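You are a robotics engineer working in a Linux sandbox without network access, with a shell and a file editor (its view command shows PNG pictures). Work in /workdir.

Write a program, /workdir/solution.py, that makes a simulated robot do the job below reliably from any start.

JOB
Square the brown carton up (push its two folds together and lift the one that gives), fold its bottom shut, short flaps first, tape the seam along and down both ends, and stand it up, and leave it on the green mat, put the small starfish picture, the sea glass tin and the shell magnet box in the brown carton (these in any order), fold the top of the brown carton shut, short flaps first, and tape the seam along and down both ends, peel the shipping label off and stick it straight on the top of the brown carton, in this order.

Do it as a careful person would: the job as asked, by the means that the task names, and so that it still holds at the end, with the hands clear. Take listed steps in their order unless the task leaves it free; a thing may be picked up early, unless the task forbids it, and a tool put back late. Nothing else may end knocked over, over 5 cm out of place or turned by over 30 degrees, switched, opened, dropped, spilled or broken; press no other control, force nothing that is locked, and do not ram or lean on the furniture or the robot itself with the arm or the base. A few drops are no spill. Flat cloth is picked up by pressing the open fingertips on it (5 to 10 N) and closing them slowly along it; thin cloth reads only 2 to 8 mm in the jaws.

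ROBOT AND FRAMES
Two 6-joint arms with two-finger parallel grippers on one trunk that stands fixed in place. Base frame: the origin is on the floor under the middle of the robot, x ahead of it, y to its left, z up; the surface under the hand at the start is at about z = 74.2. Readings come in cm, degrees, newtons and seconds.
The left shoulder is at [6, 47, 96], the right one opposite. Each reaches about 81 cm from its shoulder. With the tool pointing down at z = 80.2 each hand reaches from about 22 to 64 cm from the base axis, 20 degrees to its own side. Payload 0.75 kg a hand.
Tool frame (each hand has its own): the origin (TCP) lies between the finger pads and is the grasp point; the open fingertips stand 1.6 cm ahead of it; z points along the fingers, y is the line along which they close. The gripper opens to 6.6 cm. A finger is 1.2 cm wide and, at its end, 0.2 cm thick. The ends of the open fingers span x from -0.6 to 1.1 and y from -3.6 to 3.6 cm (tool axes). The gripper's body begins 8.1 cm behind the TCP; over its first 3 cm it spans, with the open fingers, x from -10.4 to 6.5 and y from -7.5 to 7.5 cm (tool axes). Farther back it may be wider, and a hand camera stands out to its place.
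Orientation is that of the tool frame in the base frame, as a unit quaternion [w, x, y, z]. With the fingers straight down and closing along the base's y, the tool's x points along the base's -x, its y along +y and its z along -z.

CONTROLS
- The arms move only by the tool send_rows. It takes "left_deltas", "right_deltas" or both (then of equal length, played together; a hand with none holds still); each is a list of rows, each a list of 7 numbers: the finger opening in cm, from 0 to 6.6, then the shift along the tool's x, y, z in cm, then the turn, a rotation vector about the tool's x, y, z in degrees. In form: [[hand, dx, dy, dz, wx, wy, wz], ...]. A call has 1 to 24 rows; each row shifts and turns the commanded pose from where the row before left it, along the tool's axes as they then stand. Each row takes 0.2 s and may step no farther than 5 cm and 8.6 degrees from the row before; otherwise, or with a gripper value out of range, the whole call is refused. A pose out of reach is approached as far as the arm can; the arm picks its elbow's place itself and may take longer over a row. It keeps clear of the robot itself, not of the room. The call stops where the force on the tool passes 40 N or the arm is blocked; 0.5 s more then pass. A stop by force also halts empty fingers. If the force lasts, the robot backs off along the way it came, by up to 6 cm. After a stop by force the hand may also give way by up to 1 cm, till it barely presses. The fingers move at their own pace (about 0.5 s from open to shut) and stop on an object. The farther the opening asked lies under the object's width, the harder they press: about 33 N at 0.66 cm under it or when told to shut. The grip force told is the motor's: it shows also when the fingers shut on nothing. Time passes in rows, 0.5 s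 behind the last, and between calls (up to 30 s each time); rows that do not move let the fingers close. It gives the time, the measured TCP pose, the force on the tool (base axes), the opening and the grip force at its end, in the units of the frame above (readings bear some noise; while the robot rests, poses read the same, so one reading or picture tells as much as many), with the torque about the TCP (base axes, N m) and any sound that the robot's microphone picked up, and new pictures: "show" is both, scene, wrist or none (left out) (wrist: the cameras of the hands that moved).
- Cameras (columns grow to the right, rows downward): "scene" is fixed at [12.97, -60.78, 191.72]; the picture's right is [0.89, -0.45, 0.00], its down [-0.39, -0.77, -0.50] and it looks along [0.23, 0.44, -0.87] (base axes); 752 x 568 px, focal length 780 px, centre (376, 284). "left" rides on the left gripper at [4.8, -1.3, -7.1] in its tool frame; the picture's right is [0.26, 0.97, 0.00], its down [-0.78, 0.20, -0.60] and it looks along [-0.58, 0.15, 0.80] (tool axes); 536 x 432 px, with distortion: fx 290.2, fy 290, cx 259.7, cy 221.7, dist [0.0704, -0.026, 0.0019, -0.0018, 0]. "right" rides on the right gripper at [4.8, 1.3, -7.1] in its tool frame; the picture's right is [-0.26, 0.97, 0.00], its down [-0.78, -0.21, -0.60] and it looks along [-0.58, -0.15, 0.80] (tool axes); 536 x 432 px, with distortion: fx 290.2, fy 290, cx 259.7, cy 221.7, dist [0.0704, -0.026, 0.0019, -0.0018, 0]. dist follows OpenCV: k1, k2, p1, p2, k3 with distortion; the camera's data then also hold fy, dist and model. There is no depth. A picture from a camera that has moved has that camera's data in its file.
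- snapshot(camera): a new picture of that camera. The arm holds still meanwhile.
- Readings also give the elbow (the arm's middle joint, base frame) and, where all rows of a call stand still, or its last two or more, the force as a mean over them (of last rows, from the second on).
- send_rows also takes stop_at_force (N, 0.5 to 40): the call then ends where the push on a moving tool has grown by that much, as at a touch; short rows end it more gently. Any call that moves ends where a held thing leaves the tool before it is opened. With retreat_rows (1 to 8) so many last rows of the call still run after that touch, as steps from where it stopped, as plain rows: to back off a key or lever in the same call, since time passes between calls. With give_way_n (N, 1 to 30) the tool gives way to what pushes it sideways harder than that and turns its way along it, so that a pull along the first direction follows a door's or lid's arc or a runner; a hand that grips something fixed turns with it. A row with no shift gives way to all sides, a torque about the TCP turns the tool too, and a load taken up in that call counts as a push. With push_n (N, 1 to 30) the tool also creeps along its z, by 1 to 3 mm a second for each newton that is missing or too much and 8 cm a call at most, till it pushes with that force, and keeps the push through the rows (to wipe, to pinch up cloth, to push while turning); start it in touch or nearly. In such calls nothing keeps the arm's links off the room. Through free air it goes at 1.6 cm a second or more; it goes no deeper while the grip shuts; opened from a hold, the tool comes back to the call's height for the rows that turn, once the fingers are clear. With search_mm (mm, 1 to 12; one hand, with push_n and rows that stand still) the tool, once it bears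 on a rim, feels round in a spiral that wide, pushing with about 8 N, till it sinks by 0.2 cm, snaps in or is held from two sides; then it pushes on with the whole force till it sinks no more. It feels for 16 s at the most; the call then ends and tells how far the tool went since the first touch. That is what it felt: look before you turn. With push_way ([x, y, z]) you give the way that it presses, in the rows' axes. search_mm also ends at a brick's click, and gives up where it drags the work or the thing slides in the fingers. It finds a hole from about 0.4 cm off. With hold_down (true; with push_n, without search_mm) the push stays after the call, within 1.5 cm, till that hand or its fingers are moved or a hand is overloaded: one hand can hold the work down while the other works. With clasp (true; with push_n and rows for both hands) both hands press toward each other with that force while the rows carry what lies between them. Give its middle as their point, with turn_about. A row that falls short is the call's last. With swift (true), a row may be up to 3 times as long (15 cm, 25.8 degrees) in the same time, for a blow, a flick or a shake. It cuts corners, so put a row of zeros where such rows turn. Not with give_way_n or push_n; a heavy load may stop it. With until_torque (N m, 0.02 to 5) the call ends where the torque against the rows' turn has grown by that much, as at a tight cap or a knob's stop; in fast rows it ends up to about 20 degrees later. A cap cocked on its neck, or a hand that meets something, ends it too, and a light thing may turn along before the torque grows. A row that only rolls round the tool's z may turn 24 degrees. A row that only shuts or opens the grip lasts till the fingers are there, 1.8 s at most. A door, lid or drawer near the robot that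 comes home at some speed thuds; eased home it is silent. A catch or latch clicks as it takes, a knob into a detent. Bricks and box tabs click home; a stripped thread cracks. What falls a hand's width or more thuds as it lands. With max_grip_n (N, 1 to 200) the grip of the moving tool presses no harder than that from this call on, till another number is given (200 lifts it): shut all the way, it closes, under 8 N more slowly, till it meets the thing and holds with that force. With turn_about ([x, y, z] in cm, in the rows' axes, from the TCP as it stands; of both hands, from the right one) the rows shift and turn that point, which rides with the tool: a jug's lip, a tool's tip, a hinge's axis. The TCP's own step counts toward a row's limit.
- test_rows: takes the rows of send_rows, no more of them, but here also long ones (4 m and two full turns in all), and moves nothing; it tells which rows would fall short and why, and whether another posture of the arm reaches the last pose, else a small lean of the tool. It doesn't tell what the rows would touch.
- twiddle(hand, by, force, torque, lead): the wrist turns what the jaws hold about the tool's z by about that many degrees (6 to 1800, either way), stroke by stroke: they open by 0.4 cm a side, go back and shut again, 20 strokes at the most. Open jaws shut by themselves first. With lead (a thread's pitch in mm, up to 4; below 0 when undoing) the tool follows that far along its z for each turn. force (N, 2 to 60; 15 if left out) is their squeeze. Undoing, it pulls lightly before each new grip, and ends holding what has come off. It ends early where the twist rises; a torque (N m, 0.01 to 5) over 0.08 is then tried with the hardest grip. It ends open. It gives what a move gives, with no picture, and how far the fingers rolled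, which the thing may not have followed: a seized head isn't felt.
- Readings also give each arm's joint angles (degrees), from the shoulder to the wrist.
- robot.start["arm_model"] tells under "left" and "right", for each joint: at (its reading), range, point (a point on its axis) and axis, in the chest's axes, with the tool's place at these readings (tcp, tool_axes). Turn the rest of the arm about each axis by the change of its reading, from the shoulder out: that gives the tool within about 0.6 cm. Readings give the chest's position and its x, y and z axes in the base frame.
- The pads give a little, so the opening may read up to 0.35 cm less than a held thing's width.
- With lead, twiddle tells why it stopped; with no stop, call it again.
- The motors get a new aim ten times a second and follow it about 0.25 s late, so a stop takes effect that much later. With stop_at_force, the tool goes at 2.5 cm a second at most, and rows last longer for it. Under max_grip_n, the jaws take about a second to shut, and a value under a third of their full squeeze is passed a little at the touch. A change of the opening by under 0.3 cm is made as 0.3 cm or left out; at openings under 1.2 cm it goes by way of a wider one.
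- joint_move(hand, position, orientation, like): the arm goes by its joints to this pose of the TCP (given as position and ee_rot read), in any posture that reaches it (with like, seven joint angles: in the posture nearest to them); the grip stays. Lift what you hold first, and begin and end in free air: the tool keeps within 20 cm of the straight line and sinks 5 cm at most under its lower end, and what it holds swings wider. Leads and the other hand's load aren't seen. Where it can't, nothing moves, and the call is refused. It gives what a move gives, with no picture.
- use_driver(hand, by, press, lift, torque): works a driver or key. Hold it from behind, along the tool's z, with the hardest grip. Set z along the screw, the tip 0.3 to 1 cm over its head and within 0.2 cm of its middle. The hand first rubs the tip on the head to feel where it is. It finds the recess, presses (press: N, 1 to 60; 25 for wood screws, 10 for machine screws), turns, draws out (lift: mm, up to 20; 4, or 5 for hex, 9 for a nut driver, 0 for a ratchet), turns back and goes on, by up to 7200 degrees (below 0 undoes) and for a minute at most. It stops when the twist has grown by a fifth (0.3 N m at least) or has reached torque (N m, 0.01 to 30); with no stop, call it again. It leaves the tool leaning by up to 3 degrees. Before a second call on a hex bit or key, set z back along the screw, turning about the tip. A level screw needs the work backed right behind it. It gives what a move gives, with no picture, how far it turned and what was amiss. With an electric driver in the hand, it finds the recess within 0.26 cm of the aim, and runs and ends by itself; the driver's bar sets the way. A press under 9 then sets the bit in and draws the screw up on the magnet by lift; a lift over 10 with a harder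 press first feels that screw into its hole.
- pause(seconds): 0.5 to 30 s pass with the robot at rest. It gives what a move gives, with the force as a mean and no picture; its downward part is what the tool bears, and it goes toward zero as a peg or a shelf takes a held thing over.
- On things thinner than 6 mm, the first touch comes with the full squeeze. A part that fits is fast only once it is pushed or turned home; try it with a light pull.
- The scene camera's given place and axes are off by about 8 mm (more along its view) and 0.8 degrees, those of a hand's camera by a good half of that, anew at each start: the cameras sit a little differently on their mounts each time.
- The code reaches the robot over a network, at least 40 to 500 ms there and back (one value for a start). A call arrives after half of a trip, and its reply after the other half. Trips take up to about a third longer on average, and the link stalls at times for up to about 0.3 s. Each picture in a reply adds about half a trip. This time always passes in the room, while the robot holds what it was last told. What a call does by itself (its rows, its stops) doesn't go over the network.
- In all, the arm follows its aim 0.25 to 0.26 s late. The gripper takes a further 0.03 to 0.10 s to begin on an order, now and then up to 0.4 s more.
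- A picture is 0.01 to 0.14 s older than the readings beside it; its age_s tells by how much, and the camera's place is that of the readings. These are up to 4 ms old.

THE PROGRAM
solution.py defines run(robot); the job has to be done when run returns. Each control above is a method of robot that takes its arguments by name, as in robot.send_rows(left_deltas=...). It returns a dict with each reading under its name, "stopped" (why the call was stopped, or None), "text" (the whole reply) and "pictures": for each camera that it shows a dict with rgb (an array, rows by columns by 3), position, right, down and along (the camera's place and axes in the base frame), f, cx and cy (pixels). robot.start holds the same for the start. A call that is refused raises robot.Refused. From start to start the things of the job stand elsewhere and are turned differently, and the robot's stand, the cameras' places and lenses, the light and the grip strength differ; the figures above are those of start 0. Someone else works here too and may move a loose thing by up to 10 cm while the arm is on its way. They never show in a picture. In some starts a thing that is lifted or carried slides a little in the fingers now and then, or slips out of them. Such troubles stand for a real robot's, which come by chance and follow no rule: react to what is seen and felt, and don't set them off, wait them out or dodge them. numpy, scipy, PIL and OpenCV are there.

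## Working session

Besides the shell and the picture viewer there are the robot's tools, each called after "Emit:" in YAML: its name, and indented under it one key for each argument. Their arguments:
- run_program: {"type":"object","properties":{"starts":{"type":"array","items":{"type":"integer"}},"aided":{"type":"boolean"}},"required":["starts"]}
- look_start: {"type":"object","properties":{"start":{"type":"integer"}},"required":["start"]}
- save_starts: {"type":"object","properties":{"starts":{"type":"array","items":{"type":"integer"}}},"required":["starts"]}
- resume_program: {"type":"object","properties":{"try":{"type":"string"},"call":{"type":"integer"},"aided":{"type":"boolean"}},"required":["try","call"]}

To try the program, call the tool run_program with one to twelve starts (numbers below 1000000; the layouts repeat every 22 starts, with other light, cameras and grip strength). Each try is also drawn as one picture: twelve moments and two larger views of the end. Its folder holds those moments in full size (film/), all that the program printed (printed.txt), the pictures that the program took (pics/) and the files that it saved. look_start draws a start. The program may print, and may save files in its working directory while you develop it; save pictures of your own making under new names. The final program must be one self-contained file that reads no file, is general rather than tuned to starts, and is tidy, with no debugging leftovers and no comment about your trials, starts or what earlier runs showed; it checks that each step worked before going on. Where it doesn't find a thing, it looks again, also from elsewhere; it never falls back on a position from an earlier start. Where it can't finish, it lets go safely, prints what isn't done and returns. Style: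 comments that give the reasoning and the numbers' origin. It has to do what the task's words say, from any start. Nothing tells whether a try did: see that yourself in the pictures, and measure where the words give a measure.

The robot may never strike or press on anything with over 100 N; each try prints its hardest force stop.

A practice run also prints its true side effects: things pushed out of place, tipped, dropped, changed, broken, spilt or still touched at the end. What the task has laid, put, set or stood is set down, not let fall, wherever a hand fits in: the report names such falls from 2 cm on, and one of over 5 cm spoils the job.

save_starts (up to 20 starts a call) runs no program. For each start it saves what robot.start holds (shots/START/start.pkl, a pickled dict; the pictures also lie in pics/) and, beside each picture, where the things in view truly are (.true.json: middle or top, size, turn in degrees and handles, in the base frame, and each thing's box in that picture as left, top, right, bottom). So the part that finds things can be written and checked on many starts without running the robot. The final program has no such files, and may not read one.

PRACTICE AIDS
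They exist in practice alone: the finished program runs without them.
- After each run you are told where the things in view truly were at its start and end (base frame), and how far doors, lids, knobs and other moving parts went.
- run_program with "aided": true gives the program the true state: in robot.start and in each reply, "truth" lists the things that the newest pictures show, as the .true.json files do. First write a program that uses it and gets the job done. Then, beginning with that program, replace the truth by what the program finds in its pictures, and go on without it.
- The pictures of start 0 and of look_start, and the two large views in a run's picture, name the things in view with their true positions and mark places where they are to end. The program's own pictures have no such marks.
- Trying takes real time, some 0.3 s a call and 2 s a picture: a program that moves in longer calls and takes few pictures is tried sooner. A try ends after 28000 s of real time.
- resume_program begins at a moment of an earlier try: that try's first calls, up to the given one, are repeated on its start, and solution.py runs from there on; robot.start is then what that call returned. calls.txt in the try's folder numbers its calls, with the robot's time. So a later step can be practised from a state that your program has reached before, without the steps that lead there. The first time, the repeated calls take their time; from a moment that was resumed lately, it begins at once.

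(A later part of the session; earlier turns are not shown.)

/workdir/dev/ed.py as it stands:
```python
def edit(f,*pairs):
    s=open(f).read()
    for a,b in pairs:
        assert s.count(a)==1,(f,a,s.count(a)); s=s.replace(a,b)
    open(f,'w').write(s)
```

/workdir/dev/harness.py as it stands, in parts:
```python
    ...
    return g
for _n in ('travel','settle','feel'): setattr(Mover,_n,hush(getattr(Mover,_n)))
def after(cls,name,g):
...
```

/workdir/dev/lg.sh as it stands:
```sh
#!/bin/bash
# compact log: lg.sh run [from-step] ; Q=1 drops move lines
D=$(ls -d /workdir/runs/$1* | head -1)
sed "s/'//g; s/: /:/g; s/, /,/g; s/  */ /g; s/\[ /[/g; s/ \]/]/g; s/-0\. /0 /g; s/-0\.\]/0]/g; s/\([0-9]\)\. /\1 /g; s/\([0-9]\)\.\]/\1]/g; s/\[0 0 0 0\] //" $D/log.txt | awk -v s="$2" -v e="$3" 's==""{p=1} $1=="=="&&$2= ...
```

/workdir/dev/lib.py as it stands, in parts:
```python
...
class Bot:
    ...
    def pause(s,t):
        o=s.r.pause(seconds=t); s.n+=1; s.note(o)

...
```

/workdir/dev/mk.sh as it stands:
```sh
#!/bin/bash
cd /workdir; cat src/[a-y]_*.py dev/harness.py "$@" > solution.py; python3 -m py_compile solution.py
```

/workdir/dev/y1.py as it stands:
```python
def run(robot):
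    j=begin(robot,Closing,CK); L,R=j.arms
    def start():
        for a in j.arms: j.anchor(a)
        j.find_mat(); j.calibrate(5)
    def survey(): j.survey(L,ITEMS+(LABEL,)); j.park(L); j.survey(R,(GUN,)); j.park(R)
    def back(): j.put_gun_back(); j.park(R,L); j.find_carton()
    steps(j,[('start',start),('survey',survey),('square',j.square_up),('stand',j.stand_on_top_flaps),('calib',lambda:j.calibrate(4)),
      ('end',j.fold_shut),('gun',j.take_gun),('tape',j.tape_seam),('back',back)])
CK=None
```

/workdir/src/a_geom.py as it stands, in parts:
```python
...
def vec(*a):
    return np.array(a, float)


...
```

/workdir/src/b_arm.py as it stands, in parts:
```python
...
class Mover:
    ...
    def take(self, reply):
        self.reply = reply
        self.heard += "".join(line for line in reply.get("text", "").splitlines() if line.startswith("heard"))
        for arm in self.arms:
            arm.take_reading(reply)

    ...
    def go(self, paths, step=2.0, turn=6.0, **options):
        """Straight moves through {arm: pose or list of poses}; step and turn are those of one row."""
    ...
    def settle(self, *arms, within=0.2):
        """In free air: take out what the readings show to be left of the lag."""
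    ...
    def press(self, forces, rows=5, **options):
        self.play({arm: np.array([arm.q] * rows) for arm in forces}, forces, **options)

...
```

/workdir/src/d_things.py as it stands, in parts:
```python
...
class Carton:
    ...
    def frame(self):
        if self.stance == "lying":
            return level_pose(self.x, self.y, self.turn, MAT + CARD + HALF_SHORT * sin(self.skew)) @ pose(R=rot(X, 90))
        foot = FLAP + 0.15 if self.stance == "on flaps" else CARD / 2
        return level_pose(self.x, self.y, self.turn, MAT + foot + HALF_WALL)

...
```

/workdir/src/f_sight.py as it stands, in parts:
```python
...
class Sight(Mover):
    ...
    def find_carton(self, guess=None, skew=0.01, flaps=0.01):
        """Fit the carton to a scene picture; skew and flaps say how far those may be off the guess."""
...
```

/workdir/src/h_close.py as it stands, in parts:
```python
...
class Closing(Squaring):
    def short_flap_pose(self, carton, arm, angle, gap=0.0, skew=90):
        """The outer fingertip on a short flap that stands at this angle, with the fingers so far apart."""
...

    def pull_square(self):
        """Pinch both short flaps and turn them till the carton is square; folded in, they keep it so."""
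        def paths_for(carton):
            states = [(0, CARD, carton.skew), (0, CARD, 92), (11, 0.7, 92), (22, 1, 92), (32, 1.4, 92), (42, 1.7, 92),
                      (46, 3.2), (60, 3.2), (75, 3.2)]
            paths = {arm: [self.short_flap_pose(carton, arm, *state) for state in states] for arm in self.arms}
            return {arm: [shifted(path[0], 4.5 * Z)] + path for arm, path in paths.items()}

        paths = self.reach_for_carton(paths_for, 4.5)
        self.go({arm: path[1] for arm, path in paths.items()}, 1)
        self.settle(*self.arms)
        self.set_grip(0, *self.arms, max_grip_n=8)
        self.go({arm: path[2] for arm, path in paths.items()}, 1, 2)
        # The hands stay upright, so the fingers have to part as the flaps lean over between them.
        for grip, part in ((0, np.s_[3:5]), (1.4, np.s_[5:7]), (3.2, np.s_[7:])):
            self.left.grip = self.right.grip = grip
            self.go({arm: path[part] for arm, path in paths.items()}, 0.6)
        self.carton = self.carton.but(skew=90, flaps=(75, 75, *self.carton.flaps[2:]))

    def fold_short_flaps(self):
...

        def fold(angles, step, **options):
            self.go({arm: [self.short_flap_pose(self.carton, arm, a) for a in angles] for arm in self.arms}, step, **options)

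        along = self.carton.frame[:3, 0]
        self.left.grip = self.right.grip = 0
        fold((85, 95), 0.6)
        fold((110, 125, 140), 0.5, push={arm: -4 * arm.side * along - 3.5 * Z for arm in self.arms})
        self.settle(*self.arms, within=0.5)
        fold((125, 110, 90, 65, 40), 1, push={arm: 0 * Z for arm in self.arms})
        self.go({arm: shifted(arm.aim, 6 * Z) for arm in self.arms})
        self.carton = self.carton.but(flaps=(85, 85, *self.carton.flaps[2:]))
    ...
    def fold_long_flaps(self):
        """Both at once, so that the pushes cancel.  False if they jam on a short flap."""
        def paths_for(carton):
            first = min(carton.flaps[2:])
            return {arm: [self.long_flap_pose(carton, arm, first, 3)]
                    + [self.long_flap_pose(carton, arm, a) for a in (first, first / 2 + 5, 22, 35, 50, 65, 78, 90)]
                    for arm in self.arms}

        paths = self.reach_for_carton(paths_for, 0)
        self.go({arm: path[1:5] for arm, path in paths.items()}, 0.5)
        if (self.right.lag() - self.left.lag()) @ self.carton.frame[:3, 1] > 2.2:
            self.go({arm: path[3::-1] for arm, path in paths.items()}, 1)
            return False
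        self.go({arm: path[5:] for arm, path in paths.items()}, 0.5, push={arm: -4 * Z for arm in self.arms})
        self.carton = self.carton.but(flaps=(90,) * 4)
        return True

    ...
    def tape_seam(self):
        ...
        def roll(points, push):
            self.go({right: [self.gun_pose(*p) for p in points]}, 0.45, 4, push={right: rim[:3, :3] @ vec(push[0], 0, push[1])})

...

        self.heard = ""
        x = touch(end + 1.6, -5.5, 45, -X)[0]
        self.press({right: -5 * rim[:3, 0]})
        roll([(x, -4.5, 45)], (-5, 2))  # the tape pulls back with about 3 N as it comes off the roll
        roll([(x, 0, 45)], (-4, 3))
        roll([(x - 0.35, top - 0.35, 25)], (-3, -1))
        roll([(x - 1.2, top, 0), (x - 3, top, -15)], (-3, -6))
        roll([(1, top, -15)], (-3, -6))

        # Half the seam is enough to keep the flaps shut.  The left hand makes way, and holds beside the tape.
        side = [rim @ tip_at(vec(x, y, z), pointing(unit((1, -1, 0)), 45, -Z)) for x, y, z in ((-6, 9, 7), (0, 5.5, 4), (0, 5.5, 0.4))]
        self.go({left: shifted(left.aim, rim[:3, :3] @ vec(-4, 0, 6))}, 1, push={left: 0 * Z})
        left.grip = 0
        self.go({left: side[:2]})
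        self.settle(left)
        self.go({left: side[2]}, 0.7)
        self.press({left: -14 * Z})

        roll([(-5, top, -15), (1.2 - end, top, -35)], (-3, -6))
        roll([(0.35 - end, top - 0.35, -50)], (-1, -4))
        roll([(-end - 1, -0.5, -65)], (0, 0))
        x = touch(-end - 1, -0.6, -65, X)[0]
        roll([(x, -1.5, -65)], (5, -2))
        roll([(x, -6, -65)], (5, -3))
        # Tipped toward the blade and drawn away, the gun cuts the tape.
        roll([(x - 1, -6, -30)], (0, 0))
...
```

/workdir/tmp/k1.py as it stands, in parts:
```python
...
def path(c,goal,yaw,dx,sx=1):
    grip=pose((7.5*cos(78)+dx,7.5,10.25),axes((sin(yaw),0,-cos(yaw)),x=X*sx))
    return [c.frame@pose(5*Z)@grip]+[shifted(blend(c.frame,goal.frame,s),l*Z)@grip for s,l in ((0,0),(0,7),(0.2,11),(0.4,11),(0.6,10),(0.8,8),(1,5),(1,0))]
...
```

```bash
cd /workdir && cat > dev/lg2.sh <<'E'
#!/bin/bash
# like lg.sh with truth joined to the move line; no e[] for idle
W=${W:-200} /workdir/dev/lg.sh "$@" | awk '/^ T/{ $1=""; printf " |%s",$0; next}{printf "\n%s",$0} END{print ""}' | sed 's/ t90//; s/,86.6\]/]/; s/ \[[0-9 -]*\] err/ err/; s/ cpu.*[0-9] |/ |/; s/ cpu [0-9.]*$//' | grep -v '^ *~\|^ *\^'
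E
chmod +x dev/lg2.sh; dev/lg2.sh 049_start15 end | cut -c1-190; dev/lg2.sh 049_start9 end | sed -n '12,26p' | cut -c1-190
```

```text
== end call 194 t 423
 carton [44.0 -4.2] turn -52.0 skew 77 err [0.3 -0.4] turn -0.0 skew 0 agree 0.98 misfit 937 | lw:77 C[36.8,-6.9] y-52
204 l[35 3.7 101.7] e[-0.1 0 0.1] F[-5 4 -2] g4.5 r[52.7 -11.9 101.5] e[-0.2 0.1 -0.2] F[6 5 2] g4.5
205 l[34.9 3.6 97] e[-0.2 -0.1 -0.2] F[5 -5 1] g4.5 r[52.8 -12 96.9] e[-0.1 -0.1 -0.2] F[5 3 1] g4.5
207 l[35 3.6 97.2] e[-0.1 0 0.1] F[0 2 1] g0.31 r[53 -12.2 97.4] e[0.1 -0.2 0.2] F[2 0 -1] g0.32 | lw:77 C[37.1,-7.4] y-51
208 l[35.4 3.1 97.2] e[0 0 0.1] F[3 -3 2] g0.31 r[52.8 -11.7 97.5] e[0.2 -0.3 0.4] F[-3 -4 -2] g0.31 | lw:91 C[38.2,-9.0,86.7] y-52
209 l[37 1.3 97.1] e[-0.1 0.2 0.3] F[-7 10 -2] g0.85 r[52 -10.6 97.2] e[1.1 -1.2 0.4] F[7 -2 3] g0.65 | lb:18 lw:91 rb:13 C[38.3,-9.0,86.7] y-51
210 l[38.3 -0.5 96.3] e[-0.2 0.1 0.5] F[-8 9 0] g1.5 r[50.7 -8.9 96.5] e[1.2 -1.1 0.7] F[6 -3 4] g1.5 | bb:-4 fb:-2 lb:36 lw:99 rb:28 C[39.3,-10.1] y-48
211 l[39.3 -2.2 94.8] e[0 -0.3 1.7] F[4 -4 6] g3.2 r[49.2 -6.5 94.6] e[0.4 0 1.5] F[2 -1 6] g3.2 | bb:-2 fb:-2 lb:59 lw:94 rb:61 C[39.1,-9.9] y-45
212 l[38.4 -0.7 92.5] e[0.2 -0.2 1.6] F[-4 5 9] g0.74 r[49.9 -7.6 92.1] e[0.1 0.3 1.2] F[0 -2 6] g0.49 | bt:2 lb:79 lw:90 rb:81 C[38.2,-9.0] y-46
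213 l[37.2 0.5 88.1] e[-0.1 -0.2 0.4] F[4 -6 4] g0 r[50.6 -8.8 88.1] e[0 0.2 0.4] F[0 5 4] g0 | bb:-4 bt:2 fb:-2 lb:133 lw:91 rb:138 C[38.2,-9.1] y-47
214 l[37.9 0.2 96.1] e[0.2 0 0.2] F[-3 5 -2] g0 r[50.3 -8.5 95.8] e[0 0 -0.1] F[0 1 -2] g0 | lb:70 lw:89 rb:73 C[38.0,-8.9] y-48
215 l[37.9 0.2 102.2] e[0.2 0.1 0.3] F[-5 5 -2] g0 r[50.3 -8.5 102.2] e[0 0 0.3] F[-5 -4 -3] g0
 carton [43.8 -4.3] turn -48.9 skew 90 err [0.1 -0.4] turn -0.9 skew 1 agree 0.97 misfit 3115
224 l[51.7 2.7 97] e[0 0.1 0.1] F[4 -4 1] g0 r[35.8 -11.1 97] e[-0.1 0.1 0.1] F[2 4 -1] g0
225 l[50.7 1.8 97] e[3.3 3 0.8] F[16 11 4] g0 r[39.2 -7.5 96] e[-1 -0.1 -0.2] F[-18 -18 2] g0 | bb:9 bt:5 fb:8 lb:70 lw:90 rb:73 C[39.5,-8.0] y-48
226 l[51.6 2.9 97.5] e[-0.1 0.3 0.6] F[-6 3 -1] g0 r[35.8 -11.1 97.2] e[-0.1 0.1 0.3] F[3 2 -1] g0 | lb:70 lw:88 rb:73 C[38.6,-8.4] y-47
 carton [44.7 -3.8] turn -46.7 skew 90 err [0.3 -0.3] turn 0.3 skew 2 agree 0.98 misfit 1123
232 l[37.9 -0.1 100.3] e[0 -0.1 -0.1] F[1 -2 1] g0 r[51.2 -7.3 100.1] e[-0.2 0.2 -0.3] F[-5 -4 -3] g0
233 l[38.6 -0.6 92.2] e[-0.1 0.2 0] F[-2 3 0] g0 r[50.5 -6.6 92.3] e[-0.1 0.2 0.1] F[0 1 2] g0 | lb:82 lw:88 rb:80 C[38.6,-8.4] y-47
234 l[38.6 -0.6 91.1] e[0.1 0.1 0.2] F[-3 2 0] g0 r[50.6 -6.6 90.8] e[-0.2 0.3 -0.1] F[1 1 2] g0 | lb:94 lw:88 rb:96 C[38.6,-8.4] y-47
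235 l[37.5 0.6 87.6] e[0 0.2 -0.1] F[5 -5 0] g0 r[51.6 -8 87.6] e[-0.1 -0.1 -0.1] F[-1 3 7] g0 | lb:138 lw:87 rb:141 C[38.5,-8.4] y-47
236 l[37.9 0.2 95.8] e[0 0.2 -0.1] F[-3 4 -2] g0 r[51.2 -7.5 95.3] e[-0.1 0 -0.5] F[0 -1 -3] g0 | lb:85 lw:88 rb:84 C[38.5,-8.4] y-48
237 l[38.1 0.1 101.8] e[0.1 0.1 0] F[-3 5 -2] g0 r[51.2 -7.4 101.6] e[-0.1 0.1 -0.2] F[-6 -5 -2] g0
 carton [44.6 -3.9] turn -48.0 skew 90 err [0.2 -0.3] turn -0.0 skew 2 agree 0.97 misfit 2548
246 l[52.2 3.2 97.5] e[-0.2 0 0.6] F[-4 3 -1] g0 r[36.8 -10.7 97.4] e[0 0.2 0.5] F[-1 -2 -1] g0
247 l[49.7 0.8 96.6] e[1.5 1.5 0.4] F[6 5 3] g0 r[40.8 -6.9 96.6] e[-0.3 0.2 0.4] F[-8 -8 2] g0 | bb:19 fb:25 lb:84 lw:90 rb:82 C[39.3,-8.1] y-49
248 l[52.2 3.1 97.4] e[-0.2 -0.1 0.5] F[-4 4 -1] g0 r[36.8 -10.6 97] e[0 0.2 0.1] F[2 2 0] g0 | bb:6 fb:9 lb:78 lw:89 rb:78 C[39.1,-8.4] y-48
 carton [45.1 -3.1] turn -46.5 skew 90 err [0.3 0.3] turn 1.5 skew 1 agree 0.95 misfit 2251
257 l[38.4 0.7 99.9] e[0 0 -0.5] F[4 -6 1] g0 r[51.8 -7 100.9] e[0 -0.2 0.6] F[-5 -4 -2] g0
258 l[39.3 -0.1 92.8] e[0.2 0 0.7] F[-3 3 6] g0 r[51.4 -6.1 92.9] e[0.3 -0.1 0.7] F[2 -1 1] g0
259 l[39.2 -0.1 92.5] e[0.2 -0.1 1.6] F[-7 6 12] g0 r[51.4 -6.1 91.7] e[0.2 0.1 0.8] F[2 2 2] g0 | bb:6 fb:9 lb:78 lw:89 rb:87 C[39.1,-8.4] y-48
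260 l[37.9 1 89.4] e[-0.1 -0.1 1.6] F[1 -3 3] g0 r[52.5 -7.5 88.2] e[0.2 -0.3 0.5] F[0 2 4] g0 | bb:5 bt:2 fb:9 lb:120 lw:88 rb:137 C[38.8,-7.6] y-50
264 l[38.7 1 95.4] e[0.3 0.4 -0.5] F[-4 5 -1] g0 r[51.7 -6.7 95.5] e[-0.1 0.1 -0.4] F[0 0 -2] g0 | bb:5 fb:9 lb:87 lw:88 rb:87 C[38.4,-6.9] y-52
265 l[38.8 1 101.3] e[0.4 0.4 -0.5] F[-6 4 -1] g0 r[51.5 -6.8 102] e[-0.3 0 0.1] F[-6 -4 -3] g0
 carton [45.1 -2.6] turn -51.1 skew 90 err [0.5 -0.1] turn 0.9 skew 2 agree 0.94 misfit 3554
274 l[53.1 4.1 97] e[-0.2 0.1 0.1] F[-4 2 0] g0 r[37 -9.3 97.2] e[0 -0.1 0.3] F[-1 -2 -1] g0
275 l[50 1.6 96.2] e[1.2 1.2 0] F[10 0 2] g0 r[41.2 -5.5 96.6] e[-0.3 0 0.4] F[-7 -6 1] g0 | bb:17 fb:31 lb:88 lw:88 rb:87 C[38.7,-6.7] y-52
276 l[47.4 -0.7 92.4] e[0.8 0.6 0.5] F[5 1 7] g0 r[43.6 -3.9 92.2] e[0 0 0.3] F[-4 -4 5] g0 | bb:84 fb:86 lb:90 lw:88 rb:90 C[38.7,-6.9] y-53
277 r[43.6 -3.8 92] e[0 0 0.1] F[-2 -2 5] g0 | bb:86 fb:88 lb:90 lw:88 rb:90 C[38.7,-6.9] y-53
 carton [44.9 -2.9] turn -53.5 skew 90 err [-0.0 -0.3] turn -0.5 skew 2 agree 0.98 misfit 601
280 l[49 0.5 100.4] e[-0.1 0 -0.5] F[-3 3 -2] g0 | bb:49 fb:89 lb:90 lw:88 rb:90 C[38.6,-6.9] y-53
281 l[41.3 3.8 99.3] e[-0.1 -0.1 -0.1] F[3 -3 0] g6.6 | bb:49 fb:90 lb:90 lw:88 rb:90 C[38.6,-6.9] y-53
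282 l[41.2 3.8 94.8] e[-0.2 0 0.4] F[0 0 3] g6.6 | bb:50 fb:90 lb:90 lw:88 rb:90 C[38.6,-6.9] y-53
283 l[40.9 3.8 91.9] e[0.4 0.6 0.1] F[-2 8 29] g6.6 | bb:90 fb:90 ft:2 lb:90 lw:88 rb:90 C[38.6,-7.0] y-53
284 r[40.4 -6.2 96.9] e[0.1 0 0] F[1 2 0] g0 | bb:90 bt:-3 fb:90 ft:4 lb:90 lw:88 rb:90 C[38.3,-7.2] y-53
== gun call 284 t 637
 spot tape gun 0.92 [44.9 -41.5] 5 err [-0.2 -0.1] 1
289 r[42.3 -43.5 78.2] e[0.2 -0.1 0.1] F[1 0 2] g5 | bb:90 bt:-4 fb:90 ft:4 lb:90 lw:88 rb:90 C[38.3,-7.2] y-53
291 r[42 -43.5 74.9] e[0 0 -0.2] F[1 0 1] g5
292 r[42 -43.5 74.8] e[-0.1 0 -0.3] F[3 -1 6] g2.2
293 r[59 -46.6 90.3] e[-0.2 0 -0.9] F[0 0 -6] g2.2
== tape call 293 t 654
 carton [44.6 -3.1] turn -52.7 skew 90 err [0.2 -0.2] turn 0.3 skew 2 agree 0.98 misfit 803 | bb:90 bt:-4 fb:90 ft:4 lb:90 lw:88 rb:90 C[38.2,-7.3] y-53
304 r[53.2 -14.4 86.4] e[0 0 0.5] F[1 0 -4] g2.2
313 r[52.2 -13.2 85.2] e[0 -0.1 -0.7] F[3 -3 -6] g2.2
314 r[52.3 -13.2 86] e[0.1 0 -0.9] F[3 -4 -6] g2.2
315 !! heard:rip,rip
315 r[52.4 -13 91.2] e[0.2 0.1 -0.2] F[2 -3 -7] g2.2
316 r[52.2 -12.9 91.9] e[0.2 0 -0.7] F[5 -3 -5] g2.2
317 r[51.8 -12.8 91.3] e[0.5 -0.8 -1.6] F[5 -2 -6] g2.2 | bb:90 bt:-4 fb:90 ft:4 lb:90 lw:88 rb:90 C[38.2,-7.3] y-52
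318 !! heard:rip
318 r[51 -11.3 92.2] e[0.6 -0.5 -0.8] F[2 -4 0] g2.3
319 !! heard:rip,rip
319 r[44.7 -3.2 93] e[-0.5 0.7 0] F[-1 -3 2] g2.3
320 l[37.8 6.4 97.6] e[-0.3 0 -0.2] F[1 -3 0] g6.6 | bb:90 bt:-2 fb:90 ft:2 lb:90 lw:88 rb:90 C[37.5,-6.3] y-52
321 l[49 0.3 95.6] e[0.1 0.1 0.2] F[-5 3 -1] g2.2 | bb:90 bt:-2 fb:90 ft:2 lb:90 lw:88 rb:90 C[37.6,-6.3] y-52
325 l[48.9 0.3 92.5] e[0 0.1 0.7] F[0 0 2] g0 | bb:90 fb:90 ft:2 lb:90 lw:88 rb:90 C[37.6,-6.3] y-52
326 l[48.9 0.4 92] e[-0.1 0.2 0.2] F[-3 2 13] g0 | bb:90 fb:90 ft:2 lb:90 lw:88 rb:90 C[37.6,-6.2] y-52
327 !! heard:rip,rip
327 r[40 3 93] e[-0.5 0.8 0.3] F[0 -4 3] g2.2 | bb:90 fb:90 lb:90 lw:88 rb:90 C[37.6,-6.2] y-52
328 !! heard:rip,rip,rip
328 r[37 6.7 92.8] e[-0.7 0.8 -0.2] F[0 -5 2] g2.2 | bb:90 fb:90 lb:90 lw:88 rb:90 C[37.7,-6.2] y-52
329 r[36.9 6.9 92.6] e[-0.3 0.4 0] F[-1 -6 0] g2.2 | bb:90 fb:90 lb:90 lw:88 rb:90 C[37.8,-6.1] y-52
330 r[36.7 7.7 92.3] e[0.3 0 1.4] F[1 -7 0] g2.2
331 r[35.9 8.2 90.9] e[-0.4 0.6 0.1] F[-1 -2 -3] g2.2 | bb:90 fb:90 lb:90 lw:88 rb:90 C[37.8,-6.2] y-52
332 !! heard:rip
338 !! heard:rip
 File "solution.py",line 1383,in tape_seam
 x = touch(-end - 1,-0.6,-65,X)[0]
 File "solution.py",line 1359,in touch
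 raise Trouble("the roller did not meet the carton")
<run_path>.Trouble:the roller did not meet the carton

219 l[32.7 0.9 88] e[-0.3 -0.1 0.3] F[4 -6 4] g0 r[46.5 -8.6 87.8] e[0.2 0 0] F[0 3 6] g0 | bb:-4 lb:137 lw:91 rb:144 C[33.4,-9.1] y-47
220 l[33.2 0.5 96.1] e[-0.1 -0.1 0.2] F[-3 4 -1] g0 r[46 -8.2 95.4] e[0 0 -0.4] F[0 0 -1] g0 | lb:72 lw:90 rb:76 C[33.3,-9.0] y-48
221 l[33.2 0.7 101.8] e[-0.2 0.1 -0.1] F[-3 4 -2] g0 r[46 -8.1 101.5] e[0 0 -0.4] F[-1 -1 -2] g0
 carton [39.6 -3.7] turn -48.8 skew 90 err [0.7 0.2] turn -0.8 skew -0 agree 0.98 misfit 1650 | lb:72 rb:76 C[33.3,-9.0] y-48
230 l[47.5 3.2 97] e[0 0 0.1] F[4 -2 0] g0 r[31.5 -10.5 96.7] e[-0.3 0.1 -0.2] F[1 4 0] g0
231 l[46.5 2.1 96.9] e[3.4 2.6 0.8] F[13 12 6] g0 r[34.8 -6.8 95.6] e[-1.2 0 -0.6] F[-17 -16 2] g0 | bb:10 bt:4 fb:8 ft:-3 lb:72 rb:76 C[34.7,-7.5] y-50
232 l[47.4 3.2 97.3] e[-0.1 -0.1 0.4] F[-4 3 -1] g0 r[31.7 -10.6 96.7] e[0 0 -0.2] F[2 3 0] g0 | lb:72 rb:76 C[33.4,-8.3] y-48
 carton [39.7 -3.2] turn -49.0 skew 90 err [0.6 -0.0] turn -1.0 skew -0 agree 0.98 misfit 1204
240 l[33.3 0.9 100.2] e[0.1 0.1 -0.2] F[4 -5 1] g0 r[46.2 -7.6 100.8] e[0 -0.4 0.4] F[-3 -4 -3] g0
241 l[34.1 0 92.8] e[0.3 -0.1 0.7] F[-3 3 2] g0 r[45.7 -7 92.6] e[0.2 -0.6 0.4] F[1 1 2] g0 | lb:75 rb:76 C[33.4,-8.3] y-47
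242 l[33.9 0.1 91.5] e[0.2 -0.1 0.6] F[-3 2 0] g0 r[45.7 -7 91.5] e[0 -0.4 0.6] F[0 0 3] g0 | lb:89 rb:88 C[33.4,-8.3] y-47
243 l[32.9 1.3 87.9] e[0.1 0 0.1] F[4 -4 3] g0 r[46.7 -8.2 88] e[0.1 -0.5 0.3] F[0 2 3] g0 | lb:139 rb:140 C[33.3,-8.3] y-47
245 l[33.3 0.9 96.2] e[0.1 0.1 0.3] F[-2 4 -1] g0 r[46 -7.1 95.5] e[-0.2 0.1 -0.3] F[0 0 -1] g0 | lb:79 rb:81 C[33.3,-8.2] y-48
246 l[33.3 0.8 102.3] e[0.2 0 0.4] F[-3 4 -1] g0 r[46.2 -7.1 101.6] e[0 0.1 -0.3] F[-2 -2 -2] g0
 carton [39.8 -3.1] turn -49.6 skew 90 err [0.9 -0.0] turn -1.6 skew -0 agree 0.98 misfit 1570
```

```bash
cd /workdir && ls runs/049_start15/pics | tail -5; ls runs/049_start15/film; python3 - <<'E'
from PIL import Image
im=Image.open('/workdir/runs/049_start15/film.png'); print(im.size); im.crop((0,600,1280,1000)).save('/workdir/tmp/m.png')
E
tail -25 runs/039_start7/solution.py | cut -c1-220
```

```text
328_right.png
343_scene.json
343_scene.png
345_right.json
345_right.png
00_0s.png
01_34s.png
02_85s.png
03_129s.png
04_190s.png
05_267s.png
06_333s.png
07_473s.png
08_544s.png
09_608s.png
10_671s.png
11_759s.png
(1280, 1000)
def look(arm,eye,target,up=Z):
    s=arm.side; Cm=pose((4.8,-1.3*s,-7.1),axes(vec(-0.58,0.15*s,0.8),x=vec(0.26*s,0.97,0)))
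    best=[]
    for r in range(0,360,30):
        M=pose(eye,axes(target-eye,y=-up)@rot(Z,r))@inv(Cm); q,m=arm.posture([M])
        best.append((min(m,8)*100-np.abs((q-arm.q)*SWEEP).sum(),r,M))
    return max(best,key=lambda b:b[0])[2]
def run(robot):
    j=begin(robot,Job,'038_start7','edge'); L,R=j.arms
    O,u,w=j.O,j.u,j.w
    O2,u,w,d,n=upright(j); O=O2*vec(1,1,0)+O*Z
    G=lambda a,c,phi: gunpose(O+u*a+Z*c,-u,phi)@j.H
    def g(): gs(j)
    j.go({R:G(-13.8,-0.5,-65)},0.4,4,push={R:Z*0}); g()
    a=-13.8+j.feel(R,u,4); log('wall',a); g()
    j.go({R:G(a,-6,-65)},0.4,4,push={R:u*5}); g(); ckpt(j,'down')
    for phi in (-50,-43,-36,-29,-22):
        j.go({R:G(a,-6,phi)},0.4,3); g()
    j.go({R:G(a-3,-6,-22)},0.5,3,push={R:Z*0}); g()
    j.go({R:G(a-6,-6,-22)},0.5,3); g()
    j.go({R:G(a-9,-5,-22)},0.5,3); g()
    j.go({R:G(a-12,-4,-22)},0.5,3); g()
    j.go({R:shifted(R.aim,Z*12),L:shifted(L.aim,Z*8+w*5)},push={L:Z*0}); ckpt(j,'cut')
    j.go({R:shifted(R.aim,vec(10,-18,0))}); snap(j)
    j.travel(L,look(L,O+w*8+Z*6-u*27,O-u*11-Z*3),grip=6.6); snap(j,'left')
```

View /workdir/tmp/m.png

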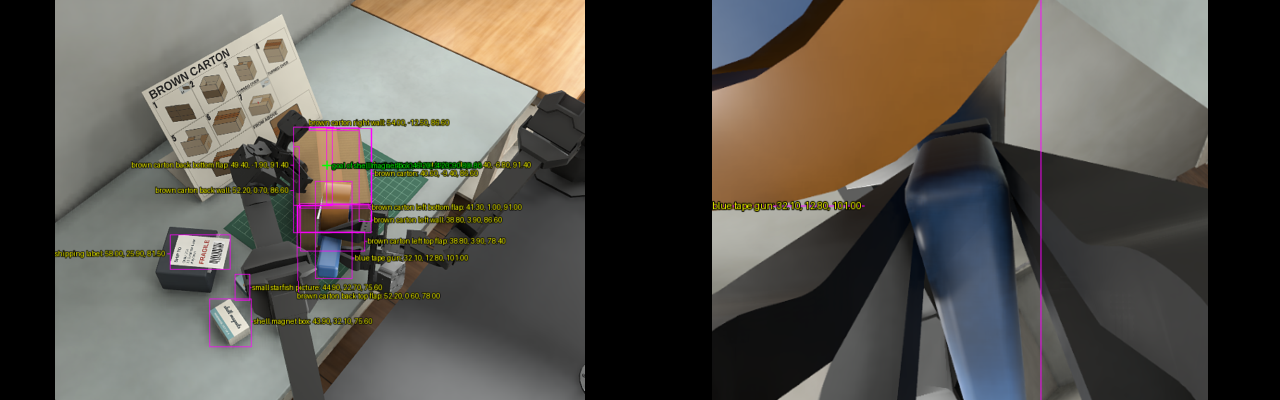

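```bash
cd /workdir && python3 - <<'E'
import sys,json; sys.path.insert(0,'dev'); from ed import edit
edit('src/h_close.py',('''        for grip, part in ((0, np.s_[3:5]), (1.4, np.s_[5:7]), (3.2, np.s_[7:])):
            self.left.grip = self.right.grip = grip
            self.go({arm: path[part] for arm, path in paths.items()}, 0.6)
''','''        for grip, part, force in ((0, np.s_[3:5], (3, 0, -1)), (1.4, np.s_[5:7], (4, 0, -2)), (3.2, np.s_[7:], (1, 0, -5))):
            self.left.grip = self.right.grip = grip
            self.go({arm: path[part] for arm, path in paths.items()}, 0.6, push=self.from_both_sides(force))
'''),
('''    def pull_square(self):''','''    def from_both_sides(self, force):
        """A force of the left hand, in the carton's axes, and its mirror image for the right hand."""
        return {arm: self.carton.frame[:3, :3] @ (vec(arm.side, arm.side, 1) * force) for arm in self.arms}

    def pull_square(self):'''),
('''        def fold(angles, step, **options):
            self.go({arm: [self.short_flap_pose(self.carton, arm, a) for a in angles] for arm in self.arms}, step, **options)

        along = self.carton.frame[:3, 0]
        self.left.grip = self.right.grip = 0
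        fold((85, 95), 0.6)
        fold((110, 125, 140), 0.5, push={arm: -4 * arm.side * along - 3.5 * Z for arm in self.arms})
        self.settle(*self.arms, within=0.5)
        fold((125, 110, 90, 65, 40), 1, push={arm: 0 * Z for arm in self.arms})
''','''        def fold(angles, step, force):
            self.go({arm: [self.short_flap_pose(self.carton, arm, a) for a in angles] for arm in self.arms}, step,
                    push=self.from_both_sides(force))

        self.left.grip = self.right.grip = 0
        fold((85, 95), 0.6, (0, 0, -5))
        fold((110, 125, 140), 0.5, (-5, 0, -4))
        self.settle(*self.arms, within=0.3)
        self.take(self.robot.pause(seconds=15))  # a crease gives way slowly
        fold((125, 110, 90, 65, 40), 1, (0, 0, 0))
'''),
('''        self.go({arm: path[1:5] for arm, path in paths.items()}, 0.5)
''','''        self.go({arm: path[1:5] for arm, path in paths.items()}, 0.5, push=self.from_both_sides((0, -4, -1)))
'''),
('''path[3::-1] for arm, path in paths.items()}, 1)''','''path[3::-1] for arm, path in paths.items()}, 1, push=self.from_both_sides((0, 0, 0)))'''),
('''path[5:] for arm, path in paths.items()}, 0.5, push={arm: -4 * Z for arm in self.arms})''','''path[5:] for arm, path in paths.items()}, 0.5, push=self.from_both_sides((0, 0, -5)))'''),
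('''        roll([(1, top, -15)], (-3, -6))
''','''        roll([(1, top, -15)], (-2, -6))
        self.press({right: -6 * Z})
'''),
('''        self.press({left: -14 * Z})
''','''        self.press({left: -16 * Z})
        self.find_carton()
'''))
edit('dev/harness.py',("for _n in ('travel','settle','feel')","for _n in ('travel','settle')"))
E
sed -i "s/^CK=None/CK='049'/" dev/y1.py; dev/mk.sh dev/y1.py
```

```text
(no output)
```

Emit:
resume_program:
  try: "049_start15"
  call: 194
  aided: true

```text
start 15: the program ran to its end; ended at 673 s after 108 calls; force stops 0; side effects: order gun is still touched; picture: runs/050_start15/film.png
truly, at the start (base frame, cm): brown carton middle [44.1, -5.3, 74.4], turned -108.0 degrees; green mat top [47.8, -6.5, 74.2], turned -90.0 degrees; small starfish picture middle [44.9, 22.7, 75.6], turned -11.0 degrees; brown carton inside top [40.1, -4.0, 82.0], turned -108.0 degrees; sea glass tin middle [34.0, 24.7, 75.8], turned -68.0 degrees; shell magnet box middle [43.9, 32.1, 75.6], turned 165.0 degrees; shipping label middle [58.0, 25.9, 81.5], turned -56.0 degrees; brown carton front bottom flap middle [35.9, -2.6, 74.4], turned to 0.0 degrees (shut 90.0, open 0.0); brown carton left bottom flap middle [37.3, 0.6, 75.0], turned to 0.0 degrees (shut 90.0, open 0.0); brown carton back bottom flap middle [31.3, -16.9, 75.3], turned to 0.0 degrees (shut 90.0, open 0.0); brown carton left wall middle [45.2, -1.9, 75.0], turned to 2.0 degrees (shut 90.0, open 0.0); brown carton back wall middle [39.5, -19.5, 75.3], turned to 178.0 degrees (shut 90.0, open 0.0); brown carton front top flap middle [52.3, -7.9, 74.4], turned to 0.0 degrees (shut 90.0, open 0.0); brown carton left top flap middle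 [53.0, -4.4, 75.0], turned to 0.0 degrees (shut 90.0, open 0.0); brown carton back top flap middle [47.7, -22.2, 75.3], turned to 0.0 degrees (shut 90.0, open 0.0); label feeder middle [60.1, 27.3, 77.7], turned -56.0 degrees
truly, at the end (base frame, cm): brown carton middle [37.4, -6.6, 86.6], turned -46.0 degrees; green mat top [47.8, -6.5, 74.2], turned -90.0 degrees; small starfish picture middle [44.9, 22.7, 75.6], turned -11.0 degrees; brown carton inside top [43.0, -1.2, 90.8], turned -46.0 degrees; sea glass tin middle [34.0, 24.7, 75.8], turned -68.0 degrees; shell magnet box middle [43.9, 32.1, 75.6], turned 165.0 degrees; shipping label middle [58.0, 25.9, 81.5], turned -56.0 degrees; blue tape gun middle [23.8, 17.7, 115.7], turned -35.0 degrees; brown carton back bottom flap middle [45.9, 1.3, 91.4], turned to 90.3 degrees (shut 90.0, open 0.0); brown carton left bottom flap middle [37.9, 4.0, 91.0], turned to 90.0 degrees (shut 90.0, open 0.0); brown carton back wall middle [48.6, 4.0, 86.6], turned to 90.8 degrees (shut 90.0, open 0.0); brown carton front bottom flap middle [40.2, -3.9, 91.4], turned to 90.2 degrees (shut 90.0, open 0.0); brown carton right bottom flap middle [48.2, -6.6, 91.0], turned to 90.0 degrees (shut 90.0, open 0.0); brown carton left wall middle [35.3, 6.8, 86.6], turned to 89.2 degrees (shut 90.0, open 0.0); brown carton back top flap middle [48.6, 3.9, 78.0], turned to 0.6 degrees (shut 90.0, open 0.0); brown carton left top flap middle [35.3, 6.8, 78.4], turned to 0.0 degrees (shut 90.0, open 0.0)
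truly, parts that move: brown carton front bottom flap turns from 90 (shut) to 0 (open) degrees: 0 at the start, -5.2 to 90.3 on the way, 90.2 at the end; brown carton left bottom flap turns from 90 (shut) to 0 (open) degrees: 0 at the start, -1.7 to 142.8 on the way, 90 at the end; brown carton back bottom flap turns from 90 (shut) to 0 (open) degrees: 0 at the start, -6.1 to 90.3 on the way, 90.3 at the end; brown carton left wall turns from 90 (shut) to 0 (open) degrees: 2 at the start, 2 to 126 on the way, 89.2 at the end; brown carton back wall turns from 90 (shut) to 0 (open) degrees: 178 at the start, 54 to 178 on the way, 90.8 at the end; brown carton front top flap turns from 90 (shut) to 0 (open) degrees: 0 at the start, -0.4 to 3.3 on the way, 0.4 at the end; brown carton left top flap turns from 90 (shut) to 0 (open) degrees: 0 at the start, 0 to 0 on the way, 0 at the end; brown carton back top flap turns from 90 (shut) to 0 (open) degrees: 0 at the start, -2.3 to 1.7 on the way, 0.6 at the end
```

```bash
cd /workdir && dev/lg2.sh 050 end | cut -c1-190 | sed -n '8,90p' | grep -v "heard:rip"
```

```text
208 l[36.9 1.2 97] e[-0.2 0.1 0.1] F[-8 8 -2] g0.86 r[51.6 -10.4 96.9] e[0.7 -0.9 0.1] F[6 -3 2] g0.77 | lb:19 lw:92 rb:16 C[38.3,-9.1] y-52
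209 l[38.2 -0.5 96.3] e[-0.3 0.1 0.5] F[-8 9 2] g1.6 r[50.1 -8.6 96.2] e[0.5 -0.8 0.3] F[8 -2 6] g1.6 | bb:-5 fb:-5 lb:34 lw:101 rb:35 C[39.5,-10.4] y-48
210 l[39 -2.2 94.2] e[-0.2 -0.3 1.1] F[3 -6 7] g3.1 r[48.7 -6.4 93.9] e[0 0.1 0.8] F[2 2 9] g3.2 | bb:-3 fb:-4 lb:64 lw:94 rb:67 C[38.8,-9.9] y-46
211 l[38.2 -0.7 92.4] e[0 -0.2 1.5] F[-4 4 12] g0 r[49.5 -7.8 90.9] e[-0.3 0.1 0] F[0 2 4] g0 | bb:-2 lb:77 lw:92 rb:95 C[38.4,-9.6] y-46
212 l[37 0.5 88.1] e[-0.4 -0.1 0.3] F[3 -7 4] g0 r[50.6 -9.3 87.6] e[0 -0.4 -0.2] F[-1 5 3] g0 | bb:-5 fb:-2 lb:138 lw:92 rb:145 C[38.3,-9.5] y-47
217 l[38.1 0.4 95.9] e[0.4 0.2 0] F[-3 4 0] g0 r[50 -8 96.2] e[-0.3 0.5 0.4] F[0 0 -2] g0 | lb:86 lw:90 rb:83 C[38.2,-8.8] y-49
218 l[38 0.5 101.7] e[0.3 0.3 -0.2] F[-4 4 -2] g0 r[49.9 -8 102.4] e[-0.5 0.6 0.6] F[-4 -4 -2] g0
 carton [44.0 -4.2] turn -49.5 skew 90 err [0.1 -0.4] turn -0.5 skew -0 agree 0.97 misfit 2858 | bt:2 lb:86 lw:90 rb:83 C[38.2,-8.8] y-49
225 l[52 2.5 97] e[0 -0.1 0.1] F[4 -4 0] g0 r[36.1 -11 96.7] e[0.1 -0.1 -0.2] F[2 4 0] g0
226 l[48.7 -0.2 96.4] e[1.1 0.9 0.2] F[10 3 3] g0 r[40.4 -7.4 96.1] e[0 -0.2 0] F[-8 -7 3] g0 | bb:22 fb:30 lb:86 lw:89 rb:84 C[38.2,-8.6] y-48
227 l[46.2 -2.4 92.5] e[0.7 0.5 0.6] F[4 0 7] g0 r[42.4 -5.6 91.9] e[-0.1 -0.2 0] F[-4 -4 7] g0 | bb:84 fb:90 lb:90 lw:90 rb:90 C[38.2,-8.7] y-48
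228 r[42.5 -5.6 91.8] e[0 -0.1 -0.1] F[-5 -5 8] g0 | bb:86 fb:90 lb:90 lw:90 rb:90 C[38.2,-8.6] y-48
 carton [44.1 -4.0] turn -48.4 skew 90 err [0.2 -0.4] turn -0.4 skew 0 agree 0.98 misfit 581 | bb:87 fb:90 lb:90 lw:90 rb:90 C[38.2,-8.6] y-48
231 l[47.7 -0.9 100.6] e[0 -0.1 -0.3] F[0 1 -2] g0 | bb:49 fb:90 lb:90 lw:90 rb:90 C[38.3,-8.6] y-48
232 l[40.1 2.4 99.4] e[0.1 0 0] F[2 -4 0] g6.6 | bb:49 bt:2 fb:90 lb:90 lw:90 rb:90 C[38.3,-8.6] y-48
233 l[40.1 2.3 94.9] e[0.1 -0.1 0.5] F[0 0 3] g6.6
234 l[39.6 2.4 91.9] e[0.5 0.8 0.1] F[0 8 24] g6.6 | bb:90 bt:2 fb:90 lb:90 lw:90 rb:90 C[38.3,-8.6] y-48
235 r[39.6 -8.1 96.4] e[0.1 0 -0.5] F[3 2 0] g0 | bb:90 bt:-2 fb:90 ft:3 lb:90 lw:90 rb:90 C[37.9,-8.9] y-48
== gun call 235 t 530
 spot tape gun 0.92 [44.9 -41.5] 5 err [-0.2 -0.1] 1
241 r[42.6 -43.4 78.4] e[0.5 0.1 0.4] F[0 0 1] g5 | bb:90 fb:90 ft:3 lb:90 lw:89 rb:90 C[37.9,-8.9] y-48
243 r[42.1 -43.5 75] e[0 -0.1 -0.1] F[1 0 1] g5
244 r[42.1 -43.6 74.9] e[-0.1 -0.1 -0.2] F[-1 0 7] g2.2
245 r[59.1 -46.8 90.4] e[-0.2 -0.2 -0.7] F[0 1 -6] g2.2
== tape call 245 t 548
 carton [43.8 -4.1] turn -48.9 skew 90 err [0.2 -0.2] turn -0.9 skew 1 agree 0.98 misfit 863 | bb:90 bt:-2 fb:90 ft:3 lb:90 lw:89 rb:90 C[37.9,-8.9] y-48
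259 r[52.7 -14.5 86.1] e[-0.4 0.3 0.2] F[1 0 -2] g2.2 | bb:90 bt:-2 fb:90 lb:90 lw:89 rb:90 C[37.9,-9.0] y-48
262 r[53.1 -14.9 85.7] e[0.3 -0.4 -0.2] F[4 1 -5] g2.2
263 r[52.8 -14.5 85.5] e[0.3 -0.3 -0.4] F[4 1 -6] g2.2
264 r[52.6 -14.2 85.4] e[0.3 -0.3 -0.5] F[4 0 -6] g2.2
265 r[52.5 -13.9 85.3] e[0.4 -0.3 -0.6] F[4 1 -7] g2.2
266 r[52.1 -13.7 85.3] e[0.3 -0.5 -0.6] F[4 0 -7] g2.2
267 r[52.2 -13.7 85.2] e[0.7 -0.7 -0.7] F[6 -1 -6] g2.2
268 r[52 -13.7 85.1] e[0.2 -0.4 -0.8] F[3 -3 -5] g2.2
269 r[51.9 -13.7 86] e[0.1 -0.4 -0.9] F[3 -4 -8] g2.2
270 r[52.1 -13.4 91.2] e[0.3 -0.1 -0.2] F[3 -4 -6] g2.2
271 r[51.9 -13.4 91.8] e[0.3 -0.4 -0.8] F[6 -2 -5] g2.2
272 r[51.5 -13.2 91.7] e[0.6 -1 -1.2] F[6 -2 -3] g2.2
273 r[50.4 -12 92.3] e[0.5 -1 -0.7] F[6 -2 -1] g2.3
274 r[44.3 -4.8 92.8] e[-0.1 0 -0.1] F[-1 -4 2] g2.3
275 r[44.7 -5 92.9] e[0.2 -0.1 -0.1] F[0 -2 1] g2.3
276 l[36.4 4.7 97.8] e[-0.1 0.1 0] F[2 -4 0] g6.6 | bb:90 fb:90 lb:90 lw:89 rb:90 C[37.4,-8.2] y-47
277 l[48.1 -0.7 95.8] e[0.2 -0.2 0.4] F[-3 3 0] g1.6
279 l[47.8 -0.4 92] e[-0.2 0.1 0.2] F[1 2 4] g0
280 l[47.7 -0.5 92] e[-0.2 0 0.2] F[3 -2 22] g0
 carton [43.3 -3.4] turn -47.0 skew 90 err [0.3 -0.3] turn 0.0 skew 1 agree 0.98 misfit 1968 | bb:90 fb:90 ft:2 lb:90 lw:89 C[37.4,-8.2] y-47
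283 r[39.1 1.2 92.9] e[0.1 0.1 0.2] F[0 -3 3] g2.2 | bb:90 fb:90 lb:90 lw:89 C[37.5,-8.2] y-47
284 r[34.2 5.7 91.5] e[-1.4 0.8 -1.4] F[-2 -5 -3] g2.2 | bb:90 fb:90 lb:90 lw:89 C[37.5,-8.1] y-47
285 r[34.3 5.9 91.2] e[-0.7 0.4 -1.4] F[-1 -5 -4] g2.2 | bb:90 fb:90 lb:90 lw:89 C[37.6,-8.1] y-47
286 r[34.2 6.2 90.6] e[0.1 -0.2 -0.3] F[0 -6 -4] g2.2
287 r[34.2 6.3 90.4] e[0.1 -0.2 -0.4] F[0 -6 -4] g2.2
290 r[34.2 6 89.9] e[-0.1 -0.2 -0.9] F[0 7 -5] g2.2
291 r[34.3 6 89.9] e[-0.4 0.1 -0.9] F[-1 8 -5] g2.2
292 r[34.3 5.9 90] e[-0.6 0.4 -0.8] F[-1 8 -5] g2.2
293 r[34.3 5.9 90] e[-0.9 0.6 -0.8] F[-2 10 -5] g2.2
294 r[34.4 5.8 89.6] e[0 -0.3 -0.3] F[-3 2 -2] g2.2
295 r[34.5 5.8 85] e[0.1 -0.3 -0.4] F[-3 3 -2] g2.2
296 r[33.5 6.8 84.6] e[-0.3 0.1 -0.7] F[0 5 -5] g2.2
297 r[33.4 6.9 84.9] e[-0.3 0.1 -0.5] F[0 6 -4] g2.2
298 r[31.5 8.7 85.5] e[-0.2 -0.3 -0.7] F[0 -2 -5] g2.2
299 r[29.6 11 86.7] e[-0.1 -0.2 -0.1] F[0 -4 -3] g2.2
300 !! heard:snap
300 r[27.4 13.2 87.3] e[-0.2 -0.3 -0.1] F[0 -5 -5] g2.2
301 l[46.3 6.4 98] e[-0.3 0 -0.4] F[4 -4 0] g0 r[26.1 14.7 99.2] e[-0.2 -0.3 -0.2] F[0 -6 -6] g2.2 | bb:90 fb:90 lb:90 lw:89 C[37.4,-6.6] y-46
== back call 301 t 669
302 STOP stopped in row 6 (right hand):the arm was blocked; the commanded pose is now the measured one
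 File "solution.py",line 470,in trace
 self.play({arm:rows + [Q[k - 1]]})
 File "solution.py",line 385,in play
 raise Trouble("the arm was stopped:" + stopped)
<run_path>.Trouble:the arm was stopped:stopped in row 6 (right hand):the arm was blocked; the commanded pose is now the measured one
```

```bash
cd /workdir && python3 - <<'E'
from PIL import Image
im=Image.open('/workdir/runs/050_start15/film.png'); im.crop((0,400,1280,1000)).save('/workdir/tmp/m.png')
E
```

```text
(no output)
```

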